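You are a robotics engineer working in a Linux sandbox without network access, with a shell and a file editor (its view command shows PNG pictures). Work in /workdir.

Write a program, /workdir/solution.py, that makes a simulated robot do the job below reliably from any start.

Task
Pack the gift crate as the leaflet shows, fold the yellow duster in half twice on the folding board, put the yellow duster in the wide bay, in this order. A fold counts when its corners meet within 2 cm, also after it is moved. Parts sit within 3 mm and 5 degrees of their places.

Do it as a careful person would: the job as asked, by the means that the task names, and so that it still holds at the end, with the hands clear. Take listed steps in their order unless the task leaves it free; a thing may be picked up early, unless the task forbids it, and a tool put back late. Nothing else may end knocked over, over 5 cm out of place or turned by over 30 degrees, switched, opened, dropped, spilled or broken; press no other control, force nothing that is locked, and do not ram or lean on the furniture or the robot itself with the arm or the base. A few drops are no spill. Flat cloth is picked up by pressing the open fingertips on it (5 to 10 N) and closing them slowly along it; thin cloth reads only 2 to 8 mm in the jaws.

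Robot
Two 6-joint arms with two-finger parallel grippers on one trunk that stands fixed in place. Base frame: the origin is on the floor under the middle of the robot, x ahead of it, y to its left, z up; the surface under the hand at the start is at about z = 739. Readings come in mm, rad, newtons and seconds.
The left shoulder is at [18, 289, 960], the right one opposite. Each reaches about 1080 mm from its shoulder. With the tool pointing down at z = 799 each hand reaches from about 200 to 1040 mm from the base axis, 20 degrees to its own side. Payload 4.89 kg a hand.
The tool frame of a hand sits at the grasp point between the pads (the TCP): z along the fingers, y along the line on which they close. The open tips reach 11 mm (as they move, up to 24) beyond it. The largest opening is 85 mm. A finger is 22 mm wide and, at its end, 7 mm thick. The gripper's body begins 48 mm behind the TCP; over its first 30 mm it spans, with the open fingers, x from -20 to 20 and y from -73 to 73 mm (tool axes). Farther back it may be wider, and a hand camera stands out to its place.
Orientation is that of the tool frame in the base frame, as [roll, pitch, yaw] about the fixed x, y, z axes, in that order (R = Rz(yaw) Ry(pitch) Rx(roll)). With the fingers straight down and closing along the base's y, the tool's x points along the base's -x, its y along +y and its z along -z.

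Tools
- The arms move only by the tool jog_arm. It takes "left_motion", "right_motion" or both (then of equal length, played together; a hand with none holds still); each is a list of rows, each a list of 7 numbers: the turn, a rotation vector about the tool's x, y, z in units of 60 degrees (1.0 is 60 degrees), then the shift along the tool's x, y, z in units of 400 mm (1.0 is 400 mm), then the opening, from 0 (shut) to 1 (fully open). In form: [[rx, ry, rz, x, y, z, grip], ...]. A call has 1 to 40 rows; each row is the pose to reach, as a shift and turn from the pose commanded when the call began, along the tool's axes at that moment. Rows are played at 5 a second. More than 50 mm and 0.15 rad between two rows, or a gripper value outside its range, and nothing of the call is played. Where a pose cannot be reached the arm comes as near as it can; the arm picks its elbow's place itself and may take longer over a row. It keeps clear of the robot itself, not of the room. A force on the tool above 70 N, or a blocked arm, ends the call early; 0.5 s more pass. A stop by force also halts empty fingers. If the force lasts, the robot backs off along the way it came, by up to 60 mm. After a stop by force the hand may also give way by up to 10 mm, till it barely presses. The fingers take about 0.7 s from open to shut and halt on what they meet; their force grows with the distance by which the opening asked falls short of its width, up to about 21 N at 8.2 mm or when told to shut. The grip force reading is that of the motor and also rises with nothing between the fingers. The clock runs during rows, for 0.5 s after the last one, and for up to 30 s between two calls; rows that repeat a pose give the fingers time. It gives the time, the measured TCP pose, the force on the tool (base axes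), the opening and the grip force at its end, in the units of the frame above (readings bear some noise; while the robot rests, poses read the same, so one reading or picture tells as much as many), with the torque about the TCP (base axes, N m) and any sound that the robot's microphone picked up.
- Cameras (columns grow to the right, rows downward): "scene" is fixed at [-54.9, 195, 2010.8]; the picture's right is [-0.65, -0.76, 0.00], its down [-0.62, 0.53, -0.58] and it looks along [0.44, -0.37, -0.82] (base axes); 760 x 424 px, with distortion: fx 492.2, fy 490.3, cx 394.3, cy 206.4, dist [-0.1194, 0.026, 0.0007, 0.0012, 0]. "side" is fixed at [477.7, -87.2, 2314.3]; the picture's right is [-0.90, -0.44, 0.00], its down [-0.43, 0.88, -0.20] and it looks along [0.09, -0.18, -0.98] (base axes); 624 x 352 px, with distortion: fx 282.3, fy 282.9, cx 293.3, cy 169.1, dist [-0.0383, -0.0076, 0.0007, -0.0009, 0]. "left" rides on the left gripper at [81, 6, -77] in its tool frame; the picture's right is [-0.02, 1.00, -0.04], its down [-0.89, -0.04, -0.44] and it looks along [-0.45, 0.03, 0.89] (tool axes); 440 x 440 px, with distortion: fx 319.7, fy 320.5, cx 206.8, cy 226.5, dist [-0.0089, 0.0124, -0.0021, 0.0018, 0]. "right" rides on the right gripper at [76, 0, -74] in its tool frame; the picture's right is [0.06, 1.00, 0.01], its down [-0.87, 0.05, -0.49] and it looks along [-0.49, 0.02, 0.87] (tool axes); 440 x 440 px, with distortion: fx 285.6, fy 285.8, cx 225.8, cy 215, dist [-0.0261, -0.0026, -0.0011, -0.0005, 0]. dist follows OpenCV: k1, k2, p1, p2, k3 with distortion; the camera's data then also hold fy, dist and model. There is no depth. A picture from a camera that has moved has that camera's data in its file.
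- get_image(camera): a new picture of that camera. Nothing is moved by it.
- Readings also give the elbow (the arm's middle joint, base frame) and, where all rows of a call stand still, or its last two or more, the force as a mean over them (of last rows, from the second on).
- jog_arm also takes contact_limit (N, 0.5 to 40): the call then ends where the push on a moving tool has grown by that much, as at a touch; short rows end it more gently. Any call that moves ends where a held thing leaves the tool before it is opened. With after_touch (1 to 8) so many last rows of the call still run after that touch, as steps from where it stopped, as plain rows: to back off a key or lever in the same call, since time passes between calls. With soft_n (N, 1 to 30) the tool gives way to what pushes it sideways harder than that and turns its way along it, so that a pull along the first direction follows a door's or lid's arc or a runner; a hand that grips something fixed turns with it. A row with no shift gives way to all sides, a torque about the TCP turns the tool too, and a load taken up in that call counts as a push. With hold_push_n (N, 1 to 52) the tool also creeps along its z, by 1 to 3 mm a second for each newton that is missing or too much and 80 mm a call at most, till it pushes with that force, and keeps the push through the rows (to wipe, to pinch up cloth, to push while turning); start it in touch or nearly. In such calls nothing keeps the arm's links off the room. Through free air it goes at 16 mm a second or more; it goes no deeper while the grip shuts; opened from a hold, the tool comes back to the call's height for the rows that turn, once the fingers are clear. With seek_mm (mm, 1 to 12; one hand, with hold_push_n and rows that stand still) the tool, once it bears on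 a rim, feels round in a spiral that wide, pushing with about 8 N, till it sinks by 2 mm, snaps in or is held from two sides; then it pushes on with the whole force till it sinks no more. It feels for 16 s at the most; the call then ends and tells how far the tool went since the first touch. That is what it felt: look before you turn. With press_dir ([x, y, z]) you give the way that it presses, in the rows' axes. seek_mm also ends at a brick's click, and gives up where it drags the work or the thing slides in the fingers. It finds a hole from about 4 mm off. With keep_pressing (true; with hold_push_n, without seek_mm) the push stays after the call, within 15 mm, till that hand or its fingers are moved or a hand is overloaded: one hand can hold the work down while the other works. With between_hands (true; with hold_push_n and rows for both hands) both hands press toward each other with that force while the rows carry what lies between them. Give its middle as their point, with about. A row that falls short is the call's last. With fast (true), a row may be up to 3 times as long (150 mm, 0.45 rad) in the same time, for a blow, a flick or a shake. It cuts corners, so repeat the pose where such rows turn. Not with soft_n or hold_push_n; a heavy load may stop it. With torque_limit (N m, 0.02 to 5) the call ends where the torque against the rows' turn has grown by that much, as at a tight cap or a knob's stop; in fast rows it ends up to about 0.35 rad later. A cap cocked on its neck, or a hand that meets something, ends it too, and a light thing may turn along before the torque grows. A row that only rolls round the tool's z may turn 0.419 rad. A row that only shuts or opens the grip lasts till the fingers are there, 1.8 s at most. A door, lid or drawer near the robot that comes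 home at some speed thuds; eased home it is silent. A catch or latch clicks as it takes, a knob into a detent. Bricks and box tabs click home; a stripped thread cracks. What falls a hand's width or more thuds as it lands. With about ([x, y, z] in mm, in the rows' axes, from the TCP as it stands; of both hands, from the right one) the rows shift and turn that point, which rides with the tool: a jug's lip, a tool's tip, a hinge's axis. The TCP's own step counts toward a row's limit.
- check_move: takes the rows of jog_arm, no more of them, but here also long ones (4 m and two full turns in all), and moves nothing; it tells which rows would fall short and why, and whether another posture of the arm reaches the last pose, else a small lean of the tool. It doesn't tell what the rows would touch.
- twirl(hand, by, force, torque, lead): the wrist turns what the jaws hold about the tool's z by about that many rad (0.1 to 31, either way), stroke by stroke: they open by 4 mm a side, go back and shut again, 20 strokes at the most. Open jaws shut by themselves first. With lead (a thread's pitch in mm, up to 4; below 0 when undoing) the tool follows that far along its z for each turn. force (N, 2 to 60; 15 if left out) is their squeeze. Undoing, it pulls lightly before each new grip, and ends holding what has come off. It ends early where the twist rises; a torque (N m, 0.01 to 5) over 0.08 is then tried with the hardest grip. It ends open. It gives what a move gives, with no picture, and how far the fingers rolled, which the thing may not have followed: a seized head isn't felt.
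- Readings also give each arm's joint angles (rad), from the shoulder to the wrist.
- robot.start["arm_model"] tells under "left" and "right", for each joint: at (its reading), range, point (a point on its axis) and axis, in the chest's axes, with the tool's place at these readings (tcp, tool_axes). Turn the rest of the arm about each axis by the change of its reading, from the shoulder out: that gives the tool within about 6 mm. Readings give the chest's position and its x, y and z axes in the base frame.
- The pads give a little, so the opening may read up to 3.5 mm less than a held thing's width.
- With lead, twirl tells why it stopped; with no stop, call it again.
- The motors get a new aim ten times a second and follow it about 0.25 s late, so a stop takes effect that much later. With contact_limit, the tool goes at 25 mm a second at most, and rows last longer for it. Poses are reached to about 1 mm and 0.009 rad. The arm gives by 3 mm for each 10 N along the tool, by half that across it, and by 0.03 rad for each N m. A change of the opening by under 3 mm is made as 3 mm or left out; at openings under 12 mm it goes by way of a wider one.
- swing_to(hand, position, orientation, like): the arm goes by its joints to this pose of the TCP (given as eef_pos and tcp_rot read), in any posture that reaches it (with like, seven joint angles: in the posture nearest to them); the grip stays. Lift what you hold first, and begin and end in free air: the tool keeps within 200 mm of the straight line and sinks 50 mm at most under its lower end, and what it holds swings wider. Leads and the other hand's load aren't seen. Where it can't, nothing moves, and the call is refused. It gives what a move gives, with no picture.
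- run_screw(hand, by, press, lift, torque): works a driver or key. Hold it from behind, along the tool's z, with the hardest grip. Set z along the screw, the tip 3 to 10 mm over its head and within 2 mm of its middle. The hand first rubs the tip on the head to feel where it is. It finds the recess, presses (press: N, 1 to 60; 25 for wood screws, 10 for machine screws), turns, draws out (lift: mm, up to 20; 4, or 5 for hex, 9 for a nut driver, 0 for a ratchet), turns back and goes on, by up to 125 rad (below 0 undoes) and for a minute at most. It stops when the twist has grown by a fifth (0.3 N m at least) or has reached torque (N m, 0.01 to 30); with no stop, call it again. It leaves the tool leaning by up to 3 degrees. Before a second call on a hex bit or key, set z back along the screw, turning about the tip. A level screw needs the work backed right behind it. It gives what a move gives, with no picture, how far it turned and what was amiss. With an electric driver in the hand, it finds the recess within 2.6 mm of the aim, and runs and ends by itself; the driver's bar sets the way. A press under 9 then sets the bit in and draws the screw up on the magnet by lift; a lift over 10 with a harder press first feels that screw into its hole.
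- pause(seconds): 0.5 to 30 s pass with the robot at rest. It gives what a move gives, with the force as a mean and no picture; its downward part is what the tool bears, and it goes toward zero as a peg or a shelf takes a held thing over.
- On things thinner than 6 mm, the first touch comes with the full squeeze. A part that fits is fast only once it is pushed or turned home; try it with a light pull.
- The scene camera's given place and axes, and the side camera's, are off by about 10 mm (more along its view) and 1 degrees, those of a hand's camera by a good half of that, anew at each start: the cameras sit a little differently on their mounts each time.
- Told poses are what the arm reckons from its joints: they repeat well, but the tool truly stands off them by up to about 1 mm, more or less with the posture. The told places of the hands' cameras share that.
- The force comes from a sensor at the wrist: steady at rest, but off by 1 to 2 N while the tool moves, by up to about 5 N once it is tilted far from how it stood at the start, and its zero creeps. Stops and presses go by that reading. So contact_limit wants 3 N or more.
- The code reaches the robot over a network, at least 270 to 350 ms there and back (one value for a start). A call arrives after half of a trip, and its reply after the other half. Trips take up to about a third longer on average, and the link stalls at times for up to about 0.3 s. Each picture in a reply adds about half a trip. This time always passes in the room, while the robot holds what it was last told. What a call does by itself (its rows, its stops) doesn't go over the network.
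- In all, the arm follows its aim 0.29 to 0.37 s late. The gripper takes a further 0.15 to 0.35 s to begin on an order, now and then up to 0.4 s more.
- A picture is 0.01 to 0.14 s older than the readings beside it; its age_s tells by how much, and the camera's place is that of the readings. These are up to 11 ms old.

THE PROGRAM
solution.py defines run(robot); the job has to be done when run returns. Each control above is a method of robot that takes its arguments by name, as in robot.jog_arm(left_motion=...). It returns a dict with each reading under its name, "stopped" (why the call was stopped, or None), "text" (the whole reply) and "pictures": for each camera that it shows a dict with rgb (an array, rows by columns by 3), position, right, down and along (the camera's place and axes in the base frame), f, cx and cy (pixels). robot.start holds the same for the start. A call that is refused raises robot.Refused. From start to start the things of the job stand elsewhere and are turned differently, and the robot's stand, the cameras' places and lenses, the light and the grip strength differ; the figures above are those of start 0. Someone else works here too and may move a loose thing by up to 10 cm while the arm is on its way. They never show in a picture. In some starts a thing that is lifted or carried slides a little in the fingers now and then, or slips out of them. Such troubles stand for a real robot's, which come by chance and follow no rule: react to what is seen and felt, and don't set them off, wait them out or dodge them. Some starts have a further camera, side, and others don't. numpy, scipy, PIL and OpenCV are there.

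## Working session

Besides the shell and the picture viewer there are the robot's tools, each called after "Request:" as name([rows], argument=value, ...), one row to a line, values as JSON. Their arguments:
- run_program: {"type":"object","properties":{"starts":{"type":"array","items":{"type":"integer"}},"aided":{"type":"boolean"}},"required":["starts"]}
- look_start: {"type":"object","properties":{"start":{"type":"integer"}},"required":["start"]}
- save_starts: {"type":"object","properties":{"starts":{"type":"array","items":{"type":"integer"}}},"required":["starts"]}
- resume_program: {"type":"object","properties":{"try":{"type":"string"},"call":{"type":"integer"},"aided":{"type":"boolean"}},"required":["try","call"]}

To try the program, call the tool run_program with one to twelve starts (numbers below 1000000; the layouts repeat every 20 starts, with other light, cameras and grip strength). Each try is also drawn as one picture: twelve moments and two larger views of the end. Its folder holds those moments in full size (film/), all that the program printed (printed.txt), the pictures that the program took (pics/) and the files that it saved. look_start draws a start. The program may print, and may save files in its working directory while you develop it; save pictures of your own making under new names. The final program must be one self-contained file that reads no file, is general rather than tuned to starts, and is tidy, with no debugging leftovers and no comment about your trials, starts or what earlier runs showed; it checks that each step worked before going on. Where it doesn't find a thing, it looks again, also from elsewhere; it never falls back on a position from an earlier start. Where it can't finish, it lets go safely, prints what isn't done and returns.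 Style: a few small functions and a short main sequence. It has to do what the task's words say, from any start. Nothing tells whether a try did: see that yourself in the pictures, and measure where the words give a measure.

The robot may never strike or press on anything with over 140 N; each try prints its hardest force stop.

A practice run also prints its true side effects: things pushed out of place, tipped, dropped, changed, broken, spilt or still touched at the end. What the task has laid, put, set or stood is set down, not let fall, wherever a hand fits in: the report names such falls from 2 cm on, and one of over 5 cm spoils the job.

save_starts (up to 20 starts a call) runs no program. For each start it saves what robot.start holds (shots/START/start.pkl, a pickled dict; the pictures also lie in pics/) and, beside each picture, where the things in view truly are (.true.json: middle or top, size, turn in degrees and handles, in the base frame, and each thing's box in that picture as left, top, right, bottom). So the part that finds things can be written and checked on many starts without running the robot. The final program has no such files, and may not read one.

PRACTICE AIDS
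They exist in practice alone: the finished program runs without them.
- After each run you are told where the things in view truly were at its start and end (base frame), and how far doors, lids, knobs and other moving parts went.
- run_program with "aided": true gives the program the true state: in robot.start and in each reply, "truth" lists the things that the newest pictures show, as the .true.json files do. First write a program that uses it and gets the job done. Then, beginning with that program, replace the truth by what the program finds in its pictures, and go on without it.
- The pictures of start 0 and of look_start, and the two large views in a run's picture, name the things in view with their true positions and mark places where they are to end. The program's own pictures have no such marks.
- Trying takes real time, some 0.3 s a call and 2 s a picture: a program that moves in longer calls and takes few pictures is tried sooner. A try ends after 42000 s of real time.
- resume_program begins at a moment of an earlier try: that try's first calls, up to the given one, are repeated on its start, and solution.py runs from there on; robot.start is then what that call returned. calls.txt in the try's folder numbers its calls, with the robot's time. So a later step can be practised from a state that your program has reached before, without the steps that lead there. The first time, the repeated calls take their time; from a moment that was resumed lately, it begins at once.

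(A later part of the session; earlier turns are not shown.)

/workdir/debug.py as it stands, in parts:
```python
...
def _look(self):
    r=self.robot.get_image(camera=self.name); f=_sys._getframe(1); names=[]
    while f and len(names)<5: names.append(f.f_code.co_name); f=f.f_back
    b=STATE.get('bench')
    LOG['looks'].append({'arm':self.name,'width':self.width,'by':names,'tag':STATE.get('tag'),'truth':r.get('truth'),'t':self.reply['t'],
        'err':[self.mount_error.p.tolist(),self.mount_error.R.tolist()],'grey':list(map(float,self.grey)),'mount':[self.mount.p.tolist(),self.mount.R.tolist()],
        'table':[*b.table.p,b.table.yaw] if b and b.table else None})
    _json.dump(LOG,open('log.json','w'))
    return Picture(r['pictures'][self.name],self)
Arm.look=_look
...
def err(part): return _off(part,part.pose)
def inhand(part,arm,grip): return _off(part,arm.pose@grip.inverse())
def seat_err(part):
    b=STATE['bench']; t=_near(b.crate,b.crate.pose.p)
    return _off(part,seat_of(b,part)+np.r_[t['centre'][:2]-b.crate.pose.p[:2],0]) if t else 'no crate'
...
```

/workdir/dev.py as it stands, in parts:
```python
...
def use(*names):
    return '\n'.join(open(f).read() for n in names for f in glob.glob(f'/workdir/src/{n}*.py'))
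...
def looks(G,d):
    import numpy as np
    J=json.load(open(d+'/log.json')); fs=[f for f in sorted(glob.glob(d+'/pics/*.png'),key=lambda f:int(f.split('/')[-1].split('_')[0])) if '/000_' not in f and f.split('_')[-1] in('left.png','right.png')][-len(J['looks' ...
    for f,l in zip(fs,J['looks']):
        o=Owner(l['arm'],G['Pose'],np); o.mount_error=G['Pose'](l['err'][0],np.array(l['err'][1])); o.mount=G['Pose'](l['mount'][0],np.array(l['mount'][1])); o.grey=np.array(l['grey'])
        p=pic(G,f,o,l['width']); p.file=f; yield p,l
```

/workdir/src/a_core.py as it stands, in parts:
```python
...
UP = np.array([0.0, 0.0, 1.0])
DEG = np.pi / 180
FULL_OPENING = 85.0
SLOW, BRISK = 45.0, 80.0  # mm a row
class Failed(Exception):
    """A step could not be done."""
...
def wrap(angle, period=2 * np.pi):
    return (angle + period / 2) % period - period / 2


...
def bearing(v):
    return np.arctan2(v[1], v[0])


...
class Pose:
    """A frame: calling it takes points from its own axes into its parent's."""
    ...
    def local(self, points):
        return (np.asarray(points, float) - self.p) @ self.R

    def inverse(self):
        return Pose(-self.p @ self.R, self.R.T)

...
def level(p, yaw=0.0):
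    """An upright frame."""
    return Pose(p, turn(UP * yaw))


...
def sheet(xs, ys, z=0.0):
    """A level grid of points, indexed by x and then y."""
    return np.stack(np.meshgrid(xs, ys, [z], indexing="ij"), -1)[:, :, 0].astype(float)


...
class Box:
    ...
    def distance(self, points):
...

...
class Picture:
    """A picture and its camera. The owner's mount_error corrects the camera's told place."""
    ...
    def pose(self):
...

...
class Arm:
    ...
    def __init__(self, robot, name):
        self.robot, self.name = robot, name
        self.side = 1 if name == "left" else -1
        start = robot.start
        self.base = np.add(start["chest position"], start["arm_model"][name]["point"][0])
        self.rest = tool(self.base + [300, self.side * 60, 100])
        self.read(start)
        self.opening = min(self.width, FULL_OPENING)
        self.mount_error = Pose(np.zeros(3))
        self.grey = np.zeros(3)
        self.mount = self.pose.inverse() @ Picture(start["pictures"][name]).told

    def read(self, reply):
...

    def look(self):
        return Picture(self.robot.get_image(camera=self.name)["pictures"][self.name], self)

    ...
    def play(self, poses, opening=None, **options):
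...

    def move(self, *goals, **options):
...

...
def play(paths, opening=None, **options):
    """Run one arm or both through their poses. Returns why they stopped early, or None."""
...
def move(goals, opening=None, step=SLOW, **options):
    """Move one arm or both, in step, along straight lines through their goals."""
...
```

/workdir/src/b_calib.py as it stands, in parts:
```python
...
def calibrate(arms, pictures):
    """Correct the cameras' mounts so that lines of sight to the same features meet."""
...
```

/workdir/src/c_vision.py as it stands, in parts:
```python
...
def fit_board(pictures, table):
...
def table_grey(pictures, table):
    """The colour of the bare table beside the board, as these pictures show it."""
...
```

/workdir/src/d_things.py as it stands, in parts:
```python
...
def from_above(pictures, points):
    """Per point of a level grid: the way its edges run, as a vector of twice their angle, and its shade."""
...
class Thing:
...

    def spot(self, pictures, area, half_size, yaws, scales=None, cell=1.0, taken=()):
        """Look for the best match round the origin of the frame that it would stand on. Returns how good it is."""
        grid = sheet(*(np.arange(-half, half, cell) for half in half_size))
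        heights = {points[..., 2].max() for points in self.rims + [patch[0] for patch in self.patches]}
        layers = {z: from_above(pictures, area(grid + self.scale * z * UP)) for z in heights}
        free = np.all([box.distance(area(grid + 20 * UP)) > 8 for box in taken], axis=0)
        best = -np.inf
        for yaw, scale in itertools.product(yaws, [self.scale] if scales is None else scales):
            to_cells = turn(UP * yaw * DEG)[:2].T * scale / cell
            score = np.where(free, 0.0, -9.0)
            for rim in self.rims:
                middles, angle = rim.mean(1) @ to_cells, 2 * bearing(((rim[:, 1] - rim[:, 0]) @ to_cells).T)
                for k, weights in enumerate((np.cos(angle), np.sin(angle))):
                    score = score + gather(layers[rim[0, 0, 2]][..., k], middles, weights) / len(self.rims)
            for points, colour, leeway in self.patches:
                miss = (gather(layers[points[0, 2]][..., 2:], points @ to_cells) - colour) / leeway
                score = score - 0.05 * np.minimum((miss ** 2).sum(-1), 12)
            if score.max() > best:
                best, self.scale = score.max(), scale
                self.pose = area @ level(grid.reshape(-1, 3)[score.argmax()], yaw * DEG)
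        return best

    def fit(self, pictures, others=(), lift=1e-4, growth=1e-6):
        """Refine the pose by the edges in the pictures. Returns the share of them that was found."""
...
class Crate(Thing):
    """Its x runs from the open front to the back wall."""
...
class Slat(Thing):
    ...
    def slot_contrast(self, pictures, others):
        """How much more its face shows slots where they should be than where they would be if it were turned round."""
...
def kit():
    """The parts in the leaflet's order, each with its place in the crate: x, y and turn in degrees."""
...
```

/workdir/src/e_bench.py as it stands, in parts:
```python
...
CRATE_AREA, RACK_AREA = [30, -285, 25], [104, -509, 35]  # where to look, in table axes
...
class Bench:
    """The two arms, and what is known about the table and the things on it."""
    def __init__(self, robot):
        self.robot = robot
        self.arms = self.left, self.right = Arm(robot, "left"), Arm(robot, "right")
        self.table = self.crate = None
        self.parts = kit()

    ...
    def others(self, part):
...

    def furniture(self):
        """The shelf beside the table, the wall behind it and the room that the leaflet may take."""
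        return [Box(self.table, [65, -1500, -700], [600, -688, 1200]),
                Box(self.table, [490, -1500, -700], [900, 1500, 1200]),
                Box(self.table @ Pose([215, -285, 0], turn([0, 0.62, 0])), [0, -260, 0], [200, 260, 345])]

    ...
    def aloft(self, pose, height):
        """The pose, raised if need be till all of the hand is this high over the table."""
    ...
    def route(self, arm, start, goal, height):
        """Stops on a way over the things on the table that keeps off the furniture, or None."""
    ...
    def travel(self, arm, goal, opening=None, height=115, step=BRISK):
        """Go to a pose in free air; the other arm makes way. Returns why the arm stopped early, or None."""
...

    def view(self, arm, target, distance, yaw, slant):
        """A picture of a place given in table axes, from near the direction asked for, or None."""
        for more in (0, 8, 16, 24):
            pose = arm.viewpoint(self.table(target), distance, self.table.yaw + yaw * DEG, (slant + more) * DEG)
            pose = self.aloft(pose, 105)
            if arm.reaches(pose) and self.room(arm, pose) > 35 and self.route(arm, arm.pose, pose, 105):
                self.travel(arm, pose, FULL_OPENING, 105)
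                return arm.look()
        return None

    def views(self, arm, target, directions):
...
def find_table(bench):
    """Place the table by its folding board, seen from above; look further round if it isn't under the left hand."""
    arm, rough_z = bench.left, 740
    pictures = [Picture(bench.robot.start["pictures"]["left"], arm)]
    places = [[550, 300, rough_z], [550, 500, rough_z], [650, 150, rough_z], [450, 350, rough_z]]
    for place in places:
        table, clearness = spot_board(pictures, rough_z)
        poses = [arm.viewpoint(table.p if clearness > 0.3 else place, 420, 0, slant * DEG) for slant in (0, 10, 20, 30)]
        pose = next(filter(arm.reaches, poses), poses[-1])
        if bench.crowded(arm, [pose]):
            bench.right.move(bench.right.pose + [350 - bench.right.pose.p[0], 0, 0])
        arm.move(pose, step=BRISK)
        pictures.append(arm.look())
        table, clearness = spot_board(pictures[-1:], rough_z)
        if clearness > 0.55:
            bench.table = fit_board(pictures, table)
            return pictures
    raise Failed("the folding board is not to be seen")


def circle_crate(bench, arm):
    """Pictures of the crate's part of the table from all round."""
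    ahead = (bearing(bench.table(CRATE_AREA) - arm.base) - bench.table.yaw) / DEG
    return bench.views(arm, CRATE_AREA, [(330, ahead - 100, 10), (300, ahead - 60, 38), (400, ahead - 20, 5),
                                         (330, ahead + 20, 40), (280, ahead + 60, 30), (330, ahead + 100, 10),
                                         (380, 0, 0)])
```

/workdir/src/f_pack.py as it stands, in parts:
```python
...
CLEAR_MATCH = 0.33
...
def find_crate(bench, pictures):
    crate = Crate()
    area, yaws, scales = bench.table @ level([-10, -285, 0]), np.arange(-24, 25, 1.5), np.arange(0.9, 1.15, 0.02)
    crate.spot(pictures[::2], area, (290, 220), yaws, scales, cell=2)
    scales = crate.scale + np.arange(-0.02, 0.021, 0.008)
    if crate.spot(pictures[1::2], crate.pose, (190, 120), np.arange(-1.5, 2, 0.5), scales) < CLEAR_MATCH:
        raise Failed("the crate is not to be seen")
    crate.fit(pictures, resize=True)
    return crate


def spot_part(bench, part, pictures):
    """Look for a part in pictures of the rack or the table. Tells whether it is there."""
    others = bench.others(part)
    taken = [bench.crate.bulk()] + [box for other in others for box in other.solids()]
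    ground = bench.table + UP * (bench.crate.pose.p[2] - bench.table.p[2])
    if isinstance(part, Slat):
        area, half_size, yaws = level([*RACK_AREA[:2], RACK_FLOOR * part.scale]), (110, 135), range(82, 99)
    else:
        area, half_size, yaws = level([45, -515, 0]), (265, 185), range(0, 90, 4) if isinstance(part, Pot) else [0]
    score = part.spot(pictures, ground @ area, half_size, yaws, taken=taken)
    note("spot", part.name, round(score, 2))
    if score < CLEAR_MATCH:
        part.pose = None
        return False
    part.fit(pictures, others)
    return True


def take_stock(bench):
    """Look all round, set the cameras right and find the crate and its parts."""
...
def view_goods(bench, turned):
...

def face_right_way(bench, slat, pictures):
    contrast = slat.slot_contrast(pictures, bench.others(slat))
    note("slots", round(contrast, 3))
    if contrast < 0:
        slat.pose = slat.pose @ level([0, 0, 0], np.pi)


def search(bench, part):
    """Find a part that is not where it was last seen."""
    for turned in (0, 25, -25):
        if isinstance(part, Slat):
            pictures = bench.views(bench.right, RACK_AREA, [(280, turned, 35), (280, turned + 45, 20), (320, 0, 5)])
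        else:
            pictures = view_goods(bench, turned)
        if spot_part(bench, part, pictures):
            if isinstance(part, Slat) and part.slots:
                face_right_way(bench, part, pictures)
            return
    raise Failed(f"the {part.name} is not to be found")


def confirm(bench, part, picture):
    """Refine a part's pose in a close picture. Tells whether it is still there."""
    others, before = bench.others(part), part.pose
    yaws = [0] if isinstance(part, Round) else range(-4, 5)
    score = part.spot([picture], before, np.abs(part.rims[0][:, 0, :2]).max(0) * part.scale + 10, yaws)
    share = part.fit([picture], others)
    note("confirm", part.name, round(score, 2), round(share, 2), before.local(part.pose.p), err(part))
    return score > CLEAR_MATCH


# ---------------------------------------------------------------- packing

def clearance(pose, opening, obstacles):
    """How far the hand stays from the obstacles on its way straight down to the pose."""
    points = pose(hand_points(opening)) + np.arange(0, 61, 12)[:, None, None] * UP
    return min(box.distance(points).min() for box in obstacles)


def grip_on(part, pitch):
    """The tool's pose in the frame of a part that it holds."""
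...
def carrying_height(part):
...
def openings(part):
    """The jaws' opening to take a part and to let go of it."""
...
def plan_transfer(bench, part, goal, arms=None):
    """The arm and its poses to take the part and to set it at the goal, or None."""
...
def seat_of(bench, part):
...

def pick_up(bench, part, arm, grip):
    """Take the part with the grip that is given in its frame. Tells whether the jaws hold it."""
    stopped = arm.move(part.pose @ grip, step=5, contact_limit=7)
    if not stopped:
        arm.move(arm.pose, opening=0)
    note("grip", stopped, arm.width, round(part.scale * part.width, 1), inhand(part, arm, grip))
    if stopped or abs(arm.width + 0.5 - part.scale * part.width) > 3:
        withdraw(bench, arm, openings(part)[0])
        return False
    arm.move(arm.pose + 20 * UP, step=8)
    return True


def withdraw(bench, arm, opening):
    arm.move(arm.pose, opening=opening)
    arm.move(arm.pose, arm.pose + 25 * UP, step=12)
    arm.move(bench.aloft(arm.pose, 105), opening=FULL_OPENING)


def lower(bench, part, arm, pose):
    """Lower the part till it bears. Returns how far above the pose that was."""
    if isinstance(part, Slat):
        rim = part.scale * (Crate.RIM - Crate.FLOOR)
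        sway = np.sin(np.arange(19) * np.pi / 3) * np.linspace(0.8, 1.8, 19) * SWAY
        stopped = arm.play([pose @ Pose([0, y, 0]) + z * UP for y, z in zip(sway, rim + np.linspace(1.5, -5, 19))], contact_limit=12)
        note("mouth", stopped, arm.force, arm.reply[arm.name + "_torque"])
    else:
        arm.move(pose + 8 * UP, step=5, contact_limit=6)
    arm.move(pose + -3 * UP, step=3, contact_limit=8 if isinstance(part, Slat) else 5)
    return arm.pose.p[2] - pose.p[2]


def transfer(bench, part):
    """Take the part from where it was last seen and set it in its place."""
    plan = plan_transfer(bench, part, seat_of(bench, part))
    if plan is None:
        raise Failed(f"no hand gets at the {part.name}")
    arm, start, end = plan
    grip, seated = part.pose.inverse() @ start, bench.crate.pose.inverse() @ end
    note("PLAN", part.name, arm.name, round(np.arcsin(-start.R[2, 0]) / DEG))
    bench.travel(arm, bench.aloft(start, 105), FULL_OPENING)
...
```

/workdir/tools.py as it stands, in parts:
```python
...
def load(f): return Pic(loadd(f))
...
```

View /workdir/v/a.png

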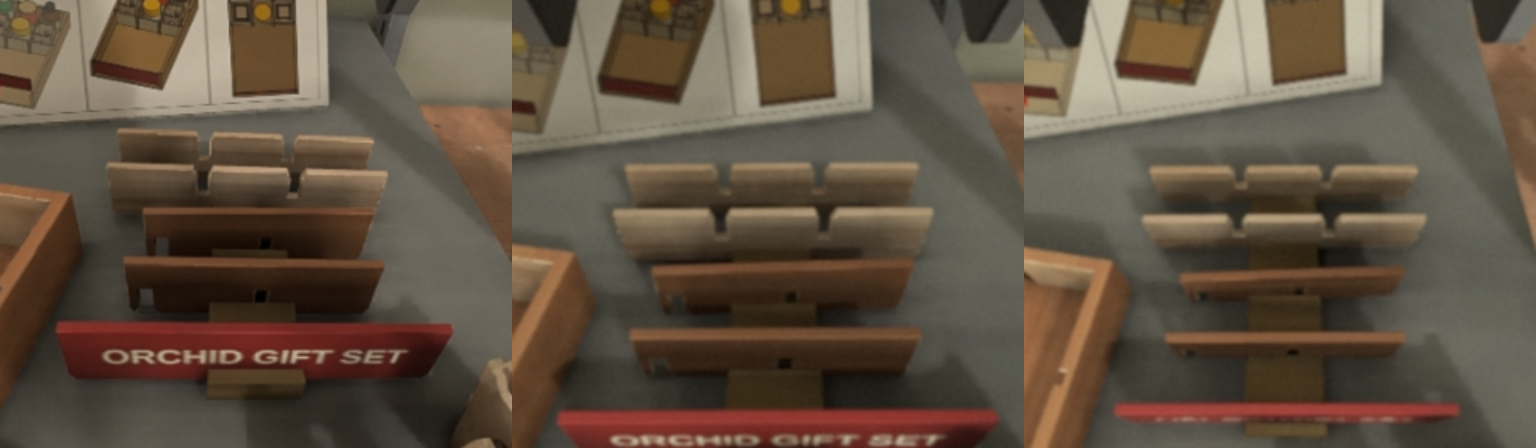

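```bash
cd /workdir && grep spot runs/029_start17/notes.txt | head -4; cat > t_stock.py <<'E'
from dev import *
exec(use('a_','b_','c_','d_','e_','f_','g_','h_'))
def note(*a): print(*a,end='; ')
def stock(d):
    L=list(looks(globals(),d)); last={l['arm']:l for p,l in L}; s=int(d.split('start')[1])
    class Rb: start=pickle.load(open(f'shots/{s%20}/start.pkl','rb'))
    b=Bench(Rb); L=[(p,l) for p,l in L if 'take_stock' in l['by'] or 'circle_crate' in l['by'] or 'view_goods' in l['by']]
    for p,l in L: p.owner=b.left if l['arm']=='left' else b.right; p.by=l['by']
    P=[p for p,l in L]; calibrate(b.arms,P); t=L[-1][1]['table']; b.table=fit_board(P[:8],level(t[:3],t[3]))
    for a in b.arms: a.grey=table_grey([p for p in P if p.owner is a and 'circle_crate' in p.by],b.table)
    b.crate=find_crate(b,[p for p in P if 'circle_crate' in p.by]); goods=[p for p in P if 'view_goods' in p.by]; rack=[p for p in P if not {'view_goods','circle_crate','find_table'}&set(p.by)]
    for part in b.parts: part.scale=b.crate.scale; spot_part(b,part,rack if isinstance(part,Slat) else goods)
    return b,P,rack,L
if __name__=='__main__':
    b,P,rack,L=stock(sys.argv[1])
    for o in list(b.parts)[:4]: print(o.name,o.pose.p,o.pose.yaw/DEG,o.slots and [round(float(o.slot_contrast([p],b.others(o))),3) for p in rack])
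E
python3 t_stock.py runs/029_start17
```

```text
83 spot long divider 0.62
83 spot long divider 0.59
83 spot short divider 0.62
83 spot short divider 0.61Traceback (most recent call last):
  File "/workdir/t_stock.py", line 15, in <module>
    b,P,rack,L=stock(sys.argv[1])
               ~~~~~^^^^^^^^^^^^^
  File "/workdir/t_stock.py", line 11, in stock
    b.crate=find_crate(b,[p for p in P if 'circle_crate' in p.by]); goods=[p for p in P if 'view_goods' in p.by]; rack=[p for p in P if not {'view_goods','circle_crate','find_table'}&set(p.by)]
            ~~~~~~~~~~^^^^^^^^^^^^^^^^^^^^^^^^^^^^^^^^^^^^^^^^^^^^
  File "<string>", line 819, in find_crate
TypeError: Thing.fit() got an unexpected keyword argument 'resize'
```

```bash
cd /workdir && sed -i 's/crate.fit(pictures, resize=True)/crate.fit(pictures, lift=3, growth=0.02)/' src/f_pack.py && python3 t_stock.py runs/029_start17
```

```text
spot long divider 0.61; spot long divider 0.6; spot short divider 0.62; spot short divider 0.62; spot twine spool 0.8; spot feed bottle 0.8; spot oil bottle 0.46; spot seedling pot 0.67; spot seedling pot 0.65; spot wax jar 0.69; spot name board 0.71; long divider [ 770.12 -333.98  750.12] 86.92395294793624 ()
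long divider [ 803.75 -335.26  750.12] 87.00083350132148 ()
short divider [ 736.42 -336.07  750.12] 88.82939689769931 [0.0, -0.556, -0.16, 0.0, -0.16, 0.0, -0.171]
short divider [ 702.83 -330.03  750.12] 86.96649027726438 [0.0, -0.646, 0.0, 0.0, -0.252, 0.0, 0.0]
```

```bash
cd /workdir && cat >> t_stock.py <<'E'
    print([(p.owner.name[0],b.table.local(p.pose.p).round()) for p in rack])
E
python3 t_stock.py runs/029_start16
```

```text
spot long divider 0.61; spot long divider 0.56; spot short divider 0.68; spot short divider 0.61; spot twine spool 0.88; spot feed bottle 0.85; spot oil bottle 0.65; spot seedling pot 0.7; spot seedling pot 0.67; spot wax jar 0.85; spot name board 0.76; long divider [ 653.57 -364.16  735.54] 82.6183021586453 ()
long divider [ 688.53 -368.78  735.54] 82.74549335092425 ()
short divider [ 583.7  -355.15  735.54] 82.7718535056089 [0.0, -0.496, 0.0, 0.0, -0.772, 0.0, 0.0]
short divider [ 550.89 -341.36  735.54] 82.17293721453316 [0.0, 0.0, 0.0, 0.0, 0.0, 0.0, 0.0]
[('l', array([ 142., -362.,  277.])), ('l', array([ -36., -494.,  247.])), ('l', array([  40., -412.,  263.])), ('r', array([ 124., -526.,  251.])), ('r', array([ -32., -528.,  247.])), ('r', array([  64., -582.,  279.])), ('r', array([  10., -530.,  314.]))]
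```

```bash
cd /workdir && python3 - <<'E'
s=open('src/d_things.py').read()
old=s[s.index('    def spot(self'):s.index('        best = -np.inf')]
s=s.replace(old,'''    def spot(self, pictures, area, half_size, yaws, scales=None, cell=1.0, taken=()):
        """Look for the best match round the origin of the frame that it would stand on. Returns how good it is."""
        margin = 1.15 * np.linalg.norm(self.rims[0][..., :2], axis=-1).max() + 8
        grid = sheet(*(np.arange(-half - margin, half + margin, cell) for half in half_size))
        heights = {points[..., 2].max() for points in self.rims + [patch[0] for patch in self.patches]}
        layers = {z: from_above(pictures, area(grid + self.scale * z * UP)) for z in heights}
        free = (np.abs(grid[..., :2]) <= half_size).all(-1)
        for box in taken:
            free &= box.distance(area(grid + 20 * UP)) > 8
''')
open('src/d_things.py','w').write(s)
s=open('src/e_bench.py').read()
s=s.replace("self.travel(arm, pose, FULL_OPENING, 105)","self.travel(arm, pose, None, height)").replace("def view(self, arm, target, distance, yaw, slant):","def view(self, arm, target, distance, yaw, slant, height=105):").replace("pose = self.aloft(pose, 105)","pose = self.aloft(pose, height)").replace("self.route(arm, arm.pose, pose, 105)","self.route(arm, arm.pose, pose, height)").replace("self.parts = kit()","self.parts, self.packed = kit(), []")
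open('src/e_bench.py','w').write(s)
s=open('src/f_pack.py').read()
s=s.replace("(290, 220), yaws","(120, 110), yaws").replace("(190, 120), np.arange(-1.5","(8, 8), np.arange(-1.5").replace("(110, 135), range(82, 99)","(105, 50), range(82, 99)").replace("(265, 185), range","(245, 165), range")
a=s.index('def face_right_way'); b=s.index('# ---------------------------------------------------------------- packing')
s=s[:a]+'''def face_right_way(bench, slat, pictures):
    """Tell by its slots which way round a divider stands."""
    for direction in ((240, 0, 38), (220, 15, 30), (220, -15, 45), None):
        contrast = slat.slot_contrast(pictures, bench.others(slat)) if pictures else 0
        note("slots", round(contrast, 2))
        if abs(contrast) > 0.05:
            slat.pose = slat.pose @ level([0, 0, 0], np.pi * (contrast < 0))
            return
        pictures = direction and bench.views(bench.right, bench.table.local(slat.pose(15 * UP)), [direction])
    raise Failed(f"the slots of the {slat.name} are not to be seen")


def search(bench, part):
    """Find a part that is not where it was last seen."""
    for turned in (0, 25, -25):
        if isinstance(part, Slat):
            pictures = bench.views(bench.right, RACK_AREA, [(280, turned, 35), (280, turned + 45, 20), (320, 0, 5)])
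        else:
            pictures = view_goods(bench, turned)
        if spot_part(bench, part, pictures):
            if isinstance(part, Slat) and part.slots:
                face_right_way(bench, part, pictures)
            return
    raise Failed(f"the {part.name} is not to be found")


def confirm(bench, part, pictures):
    """Refine a part's pose in close pictures. Tells whether it is still there."""
    before = part.pose
    score = part.spot(pictures, part.pose, (10, 10), [0] if isinstance(part, Round) else range(-6, 7))
    share = part.fit(pictures, bench.others(part), lift=0.3 if len(pictures) > 1 else 1e-4)
    note("confirm", "%.2f %.2f" % (score, share), before.local(part.pose.p).round(1), err(part))
    if score < CLEAR_MATCH:
        part.pose = None
    return part.pose is not None


def track_crate(bench, arm, picture):
    """Follow the crate and what is in it; if it has been moved, look for it from above."""
    crate, before = bench.crate, bench.crate.pose
    share = crate.fit([picture], bench.others(crate), lift=0.3)
    note("crate", "%.2f" % share, before.local(crate.pose.p).round(1), err(crate))
    if share < 0.5 or np.linalg.norm(crate.pose.p - before.p) > 4:
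        ahead = bench.ahead(arm, before.p)
        pictures = bench.views(arm, bench.table.local(before.p), [(400, ahead + yaw, 10) for yaw in (-40, 40, 0)])
        if crate.spot(pictures, before, (120, 120), np.arange(-30, 31, 1.5), cell=2) < CLEAR_MATCH:
            raise Failed("the crate is not to be seen")
        crate.spot(pictures, crate.pose, (4, 4), np.arange(-1.5, 2, 0.5))
        crate.fit(pictures)
        note("REFOUND crate", err(crate))
    for part in bench.packed:
        part.pose = crate.pose @ before.inverse() @ part.pose


def close_view(bench, arm, part, yaw, slant):
    """Pictures, one or none, of the top of a part from near by."""
    return bench.views(arm, bench.table.local(part.pose(part.scale * part.height * UP)), [(220, yaw, slant)])


'''+s[b:]
a=s.index('def pick_up')
s=s[:a]+'''def pick_up(bench, part, arm, grip):
    """Look at the part and take it with the grip that is given in its frame. Tells whether the jaws hold it."""
    start = part.pose @ grip
    pictures = close_view(bench, arm, part, (bearing(-start.R[:, 0]) - bench.table.yaw) / DEG, 0)
    bench.travel(arm, bench.aloft(start, 105), FULL_OPENING, 105)
    if not confirm(bench, part, [arm.look()]) or not confirm(bench, part, pictures + [arm.picture]):
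        return False
    arm.move(arm.pose, opening=openings(part)[0])
    stopped = arm.move(part.pose @ grip, step=5, contact_limit=7)
    if not stopped:
        arm.move(arm.pose, opening=0)
    note("grip", stopped, arm.width, inhand(part, arm, grip))
    if stopped or abs(arm.width + 0.5 - part.scale * part.width) > 3:
        withdraw(bench, arm, openings(part)[0])
        return False
    arm.move(arm.pose + 20 * UP, step=8)
    return True


def withdraw(bench, arm, opening):
    arm.move(arm.pose, opening=opening)
    arm.move(arm.pose, arm.pose + 25 * UP, step=12)
    arm.move(bench.aloft(arm.pose, 105))
    arm.move(arm.pose, opening=FULL_OPENING)


def lower(part, arm, pose):
    """Lower the part till it bears; a board sways to find its grooves. Returns how far above the pose that was."""
    if isinstance(part, Slat):
        heights = part.scale * (Crate.RIM - Crate.FLOOR) + np.linspace(2, -5, 19)
        sway = np.sin(np.arange(19) * np.pi / 3) * np.linspace(0.8, 1.8, 19)
        stopped = arm.play([pose @ Pose([0, y, 0]) + z * UP for y, z in zip(sway, heights)], contact_limit=12)
    else:
        stopped = arm.move(pose + 8 * UP, step=5, contact_limit=6)
    if not stopped:
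        arm.move(pose + -3 * UP, step=3, contact_limit=8 if isinstance(part, Slat) else 5)
    return arm.pose.p[2] - pose.p[2]


def bring_over(bench, part, arm, grip, seated):
    """Carry the part to just over its place; seated is the tool's pose there. Tells whether it is still held."""
    high = carrying_height(part)
    for low in (False, True):
        end = bench.crate.pose @ seated
        goal = end + part.scale * (Crate.RIM - Crate.FLOOR + 9) * UP if low else bench.aloft(end, high)
        stopped = bench.travel(arm, goal, None, high, SLOW)
        part.pose = arm.pose @ grip.inverse()
        arm.look()
        note("held", arm.width, inhand(part, arm, grip))
        if stopped or arm.width < 2:
            return False
        track_crate(bench, arm, arm.picture)
    return True


def is_seated(bench, part, arm):
    """Check a part against its place: goods from above, and boards at a slant, which shows their height too."""
    slanted = isinstance(part, Slat)
    yaw = (bench.crate.pose.yaw - bench.table.yaw) / DEG - 45 * arm.side
    pictures = close_view(bench, arm, part, yaw, 45 * slanted) or [arm.look()]
    track_crate(bench, arm, pictures[0])
    if not confirm(bench, part, pictures):
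        return False
    off = seat_of(bench, part).inverse() @ part.pose
    askew = 0 if isinstance(part, Round) else abs(wrap(off.yaw, np.pi / 2)) / DEG
    note("SET", part.name, off.p[:2].round(1), round(askew, 1), seat_err(part))
    if slanted:
        return abs(off.p[1]) + 1.3 * askew < 2.5
    return np.hypot(*off.p[:2]) < 2.2 and askew < 3.5


def transfer(bench, part):
    """Take the part from where it was last seen and set it in its place. Tells whether it sits there."""
    plan = plan_transfer(bench, part, seat_of(bench, part))
    if plan is None:
        raise Failed(f"no hand gets at the {part.name}")
    arm, start, end = plan
    grip, seated = part.pose.inverse() @ start, bench.crate.pose.inverse() @ end
    note("PLAN", part.name, arm.name, round(np.arcsin(-start.R[2, 0]) / DEG))
    if not pick_up(bench, part, arm, grip):
        return False
    if not bring_over(bench, part, arm, grip, seated):
        note("LOST")
        part.pose = None
        withdraw(bench, arm, FULL_OPENING)
        return False
    above = lower(part, arm, bench.crate.pose @ seated)
    note("down", round(above, 1), inhand(part, arm, grip))
    part.pose = bench.crate.pose @ seated @ grip.inverse()
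    withdraw(bench, arm, openings(part)[1])
    return is_seated(bench, part, arm)


def pack(bench, part):
    for _ in range(4):
        if part.pose is None:
            search(bench, part)
        if transfer(bench, part):
            bench.packed.append(part)
            return
    raise Failed(f"the {part.name} does not go in")
'''
open('src/f_pack.py','w').write(s)
s=open('src/a_core.py').read()
s=s.replace('''        return Picture(self.robot.get_image(camera=self.name)["pictures"][self.name], self)''','''        self.picture = Picture(self.robot.get_image(camera=self.name)["pictures"][self.name], self)
        return self.picture''').replace('''        self.mount = self.pose.inverse() @ Picture(start["pictures"][name]).told''','''        self.picture = Picture(start["pictures"][name], self)
        self.mount = self.pose.inverse() @ self.picture.told''')
open('src/a_core.py','w').write(s)
s=open('src/e_bench.py').read()
s=s.replace('''[Picture(bench.robot.start["pictures"]["left"], arm)]''','[arm.picture]').replace("ahead = (bearing(bench.table(CRATE_AREA) - arm.base) - bench.table.yaw) / DEG","ahead = bench.ahead(arm, bench.table(CRATE_AREA))").replace('''    def furniture(self):''','''    def ahead(self, arm, point):
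        """The direction from the arm's shoulder to a point, in degrees from the table's x."""
        return (bearing(point - arm.base) - self.table.yaw) / DEG

    def furniture(self):''')
open('src/e_bench.py','w').write(s)
s=open('debug.py').read().replace("    return Picture(r['pictures'][self.name],self)","    self.picture=Picture(r['pictures'][self.name],self); return self.picture").replace("len(names)<5","len(names)<6")
open('debug.py','w').write(s)
E
cat > ex11.py <<'E'

@guarded
def run(robot):
    b=Bench(robot); take_stock(b); note('SWAY',1,b.crate.scale,err(b.crate))
    for part in b.parts: pack(b,part)
    note('PACKED')
E
cat > psum.py <<'E'
# compact summary of packing runs: per part  ARMpitch|max in-hand error|down|true seat error ; plus all unusual lines
import sys,re,glob,numpy as np
num=lambda s:[float(x) for x in re.findall(r'-?\d+\.?\d*',s[s.rindex('('):])] if '(' in s else [0]*5
for d in sorted(glob.glob(f'runs/{sys.argv[1]}*')):
    out=[]; odd=[]; cs=[]; ps=[]; name=''
    for l in open(d+'/notes.txt'):
        w=l.split()
        if len(w)<2 or not w[0].isdigit(): odd.append(l.strip()[:110]); continue
        k=w[1]
        if k=='PACKED': out.append('t='+w[0]); break
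        if k=='PLAN': name=w[2]; out.append(' '+w[2][:2]+w[-2][0].upper())
        elif k in('grip','held','down'):
            e=num(l)
            if np.linalg.norm(e[:3])>3 or e[4]>2 or (k=='down' and abs(float(w[2]))>2.5) or (k=='grip' and w[2]!='None'): odd.append(name+': '+l.strip()[:110])
        elif k=='SET': e=num(l); out.append('%.1f'%np.linalg.norm(e[:3])+('/y%d'%e[3] if abs(e[3])>2 else '')+('/t%d'%e[4] if e[4]>1 else ''))
        elif k=='crate': cs.append(float(w[2]))
        elif k=='confirm':
            ps.append(float(w[2]))
            if float(w[2])<.42 or np.linalg.norm(num(l)[:2])>2.3: odd.append(name+': '+l.strip())
        elif k=='spot':
            ps.append(float(w[-1]))
            if out: odd.append(l.strip())
        elif k not in('slots','SWAY'): odd.append(l.strip()[:140])
    print(d[5:],''.join(out),'| min crate %.2f part %.2f'%(min(cs+[1]),min(ps+[1])))
    for o in odd[:int(sys.argv[2]) if len(sys.argv)>2 else 14]: print('     ',o)
E
cat src/*.py debug.py ex11.py > solution.py; python3 -c "import solution" && python3 t_stock.py runs/029_start16 | head -1
```

```text
spot long divider 0.61; spot long divider 0.56; spot short divider 0.69; spot short divider 0.6; spot twine spool 0.88; spot feed bottle 0.85; spot oil bottle 0.65; spot seedling pot 0.69; spot seedling pot 0.67; spot wax jar 0.85; spot name board 0.77; long divider [ 653.58 -364.16  735.54] 82.61927820216499 ()
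```

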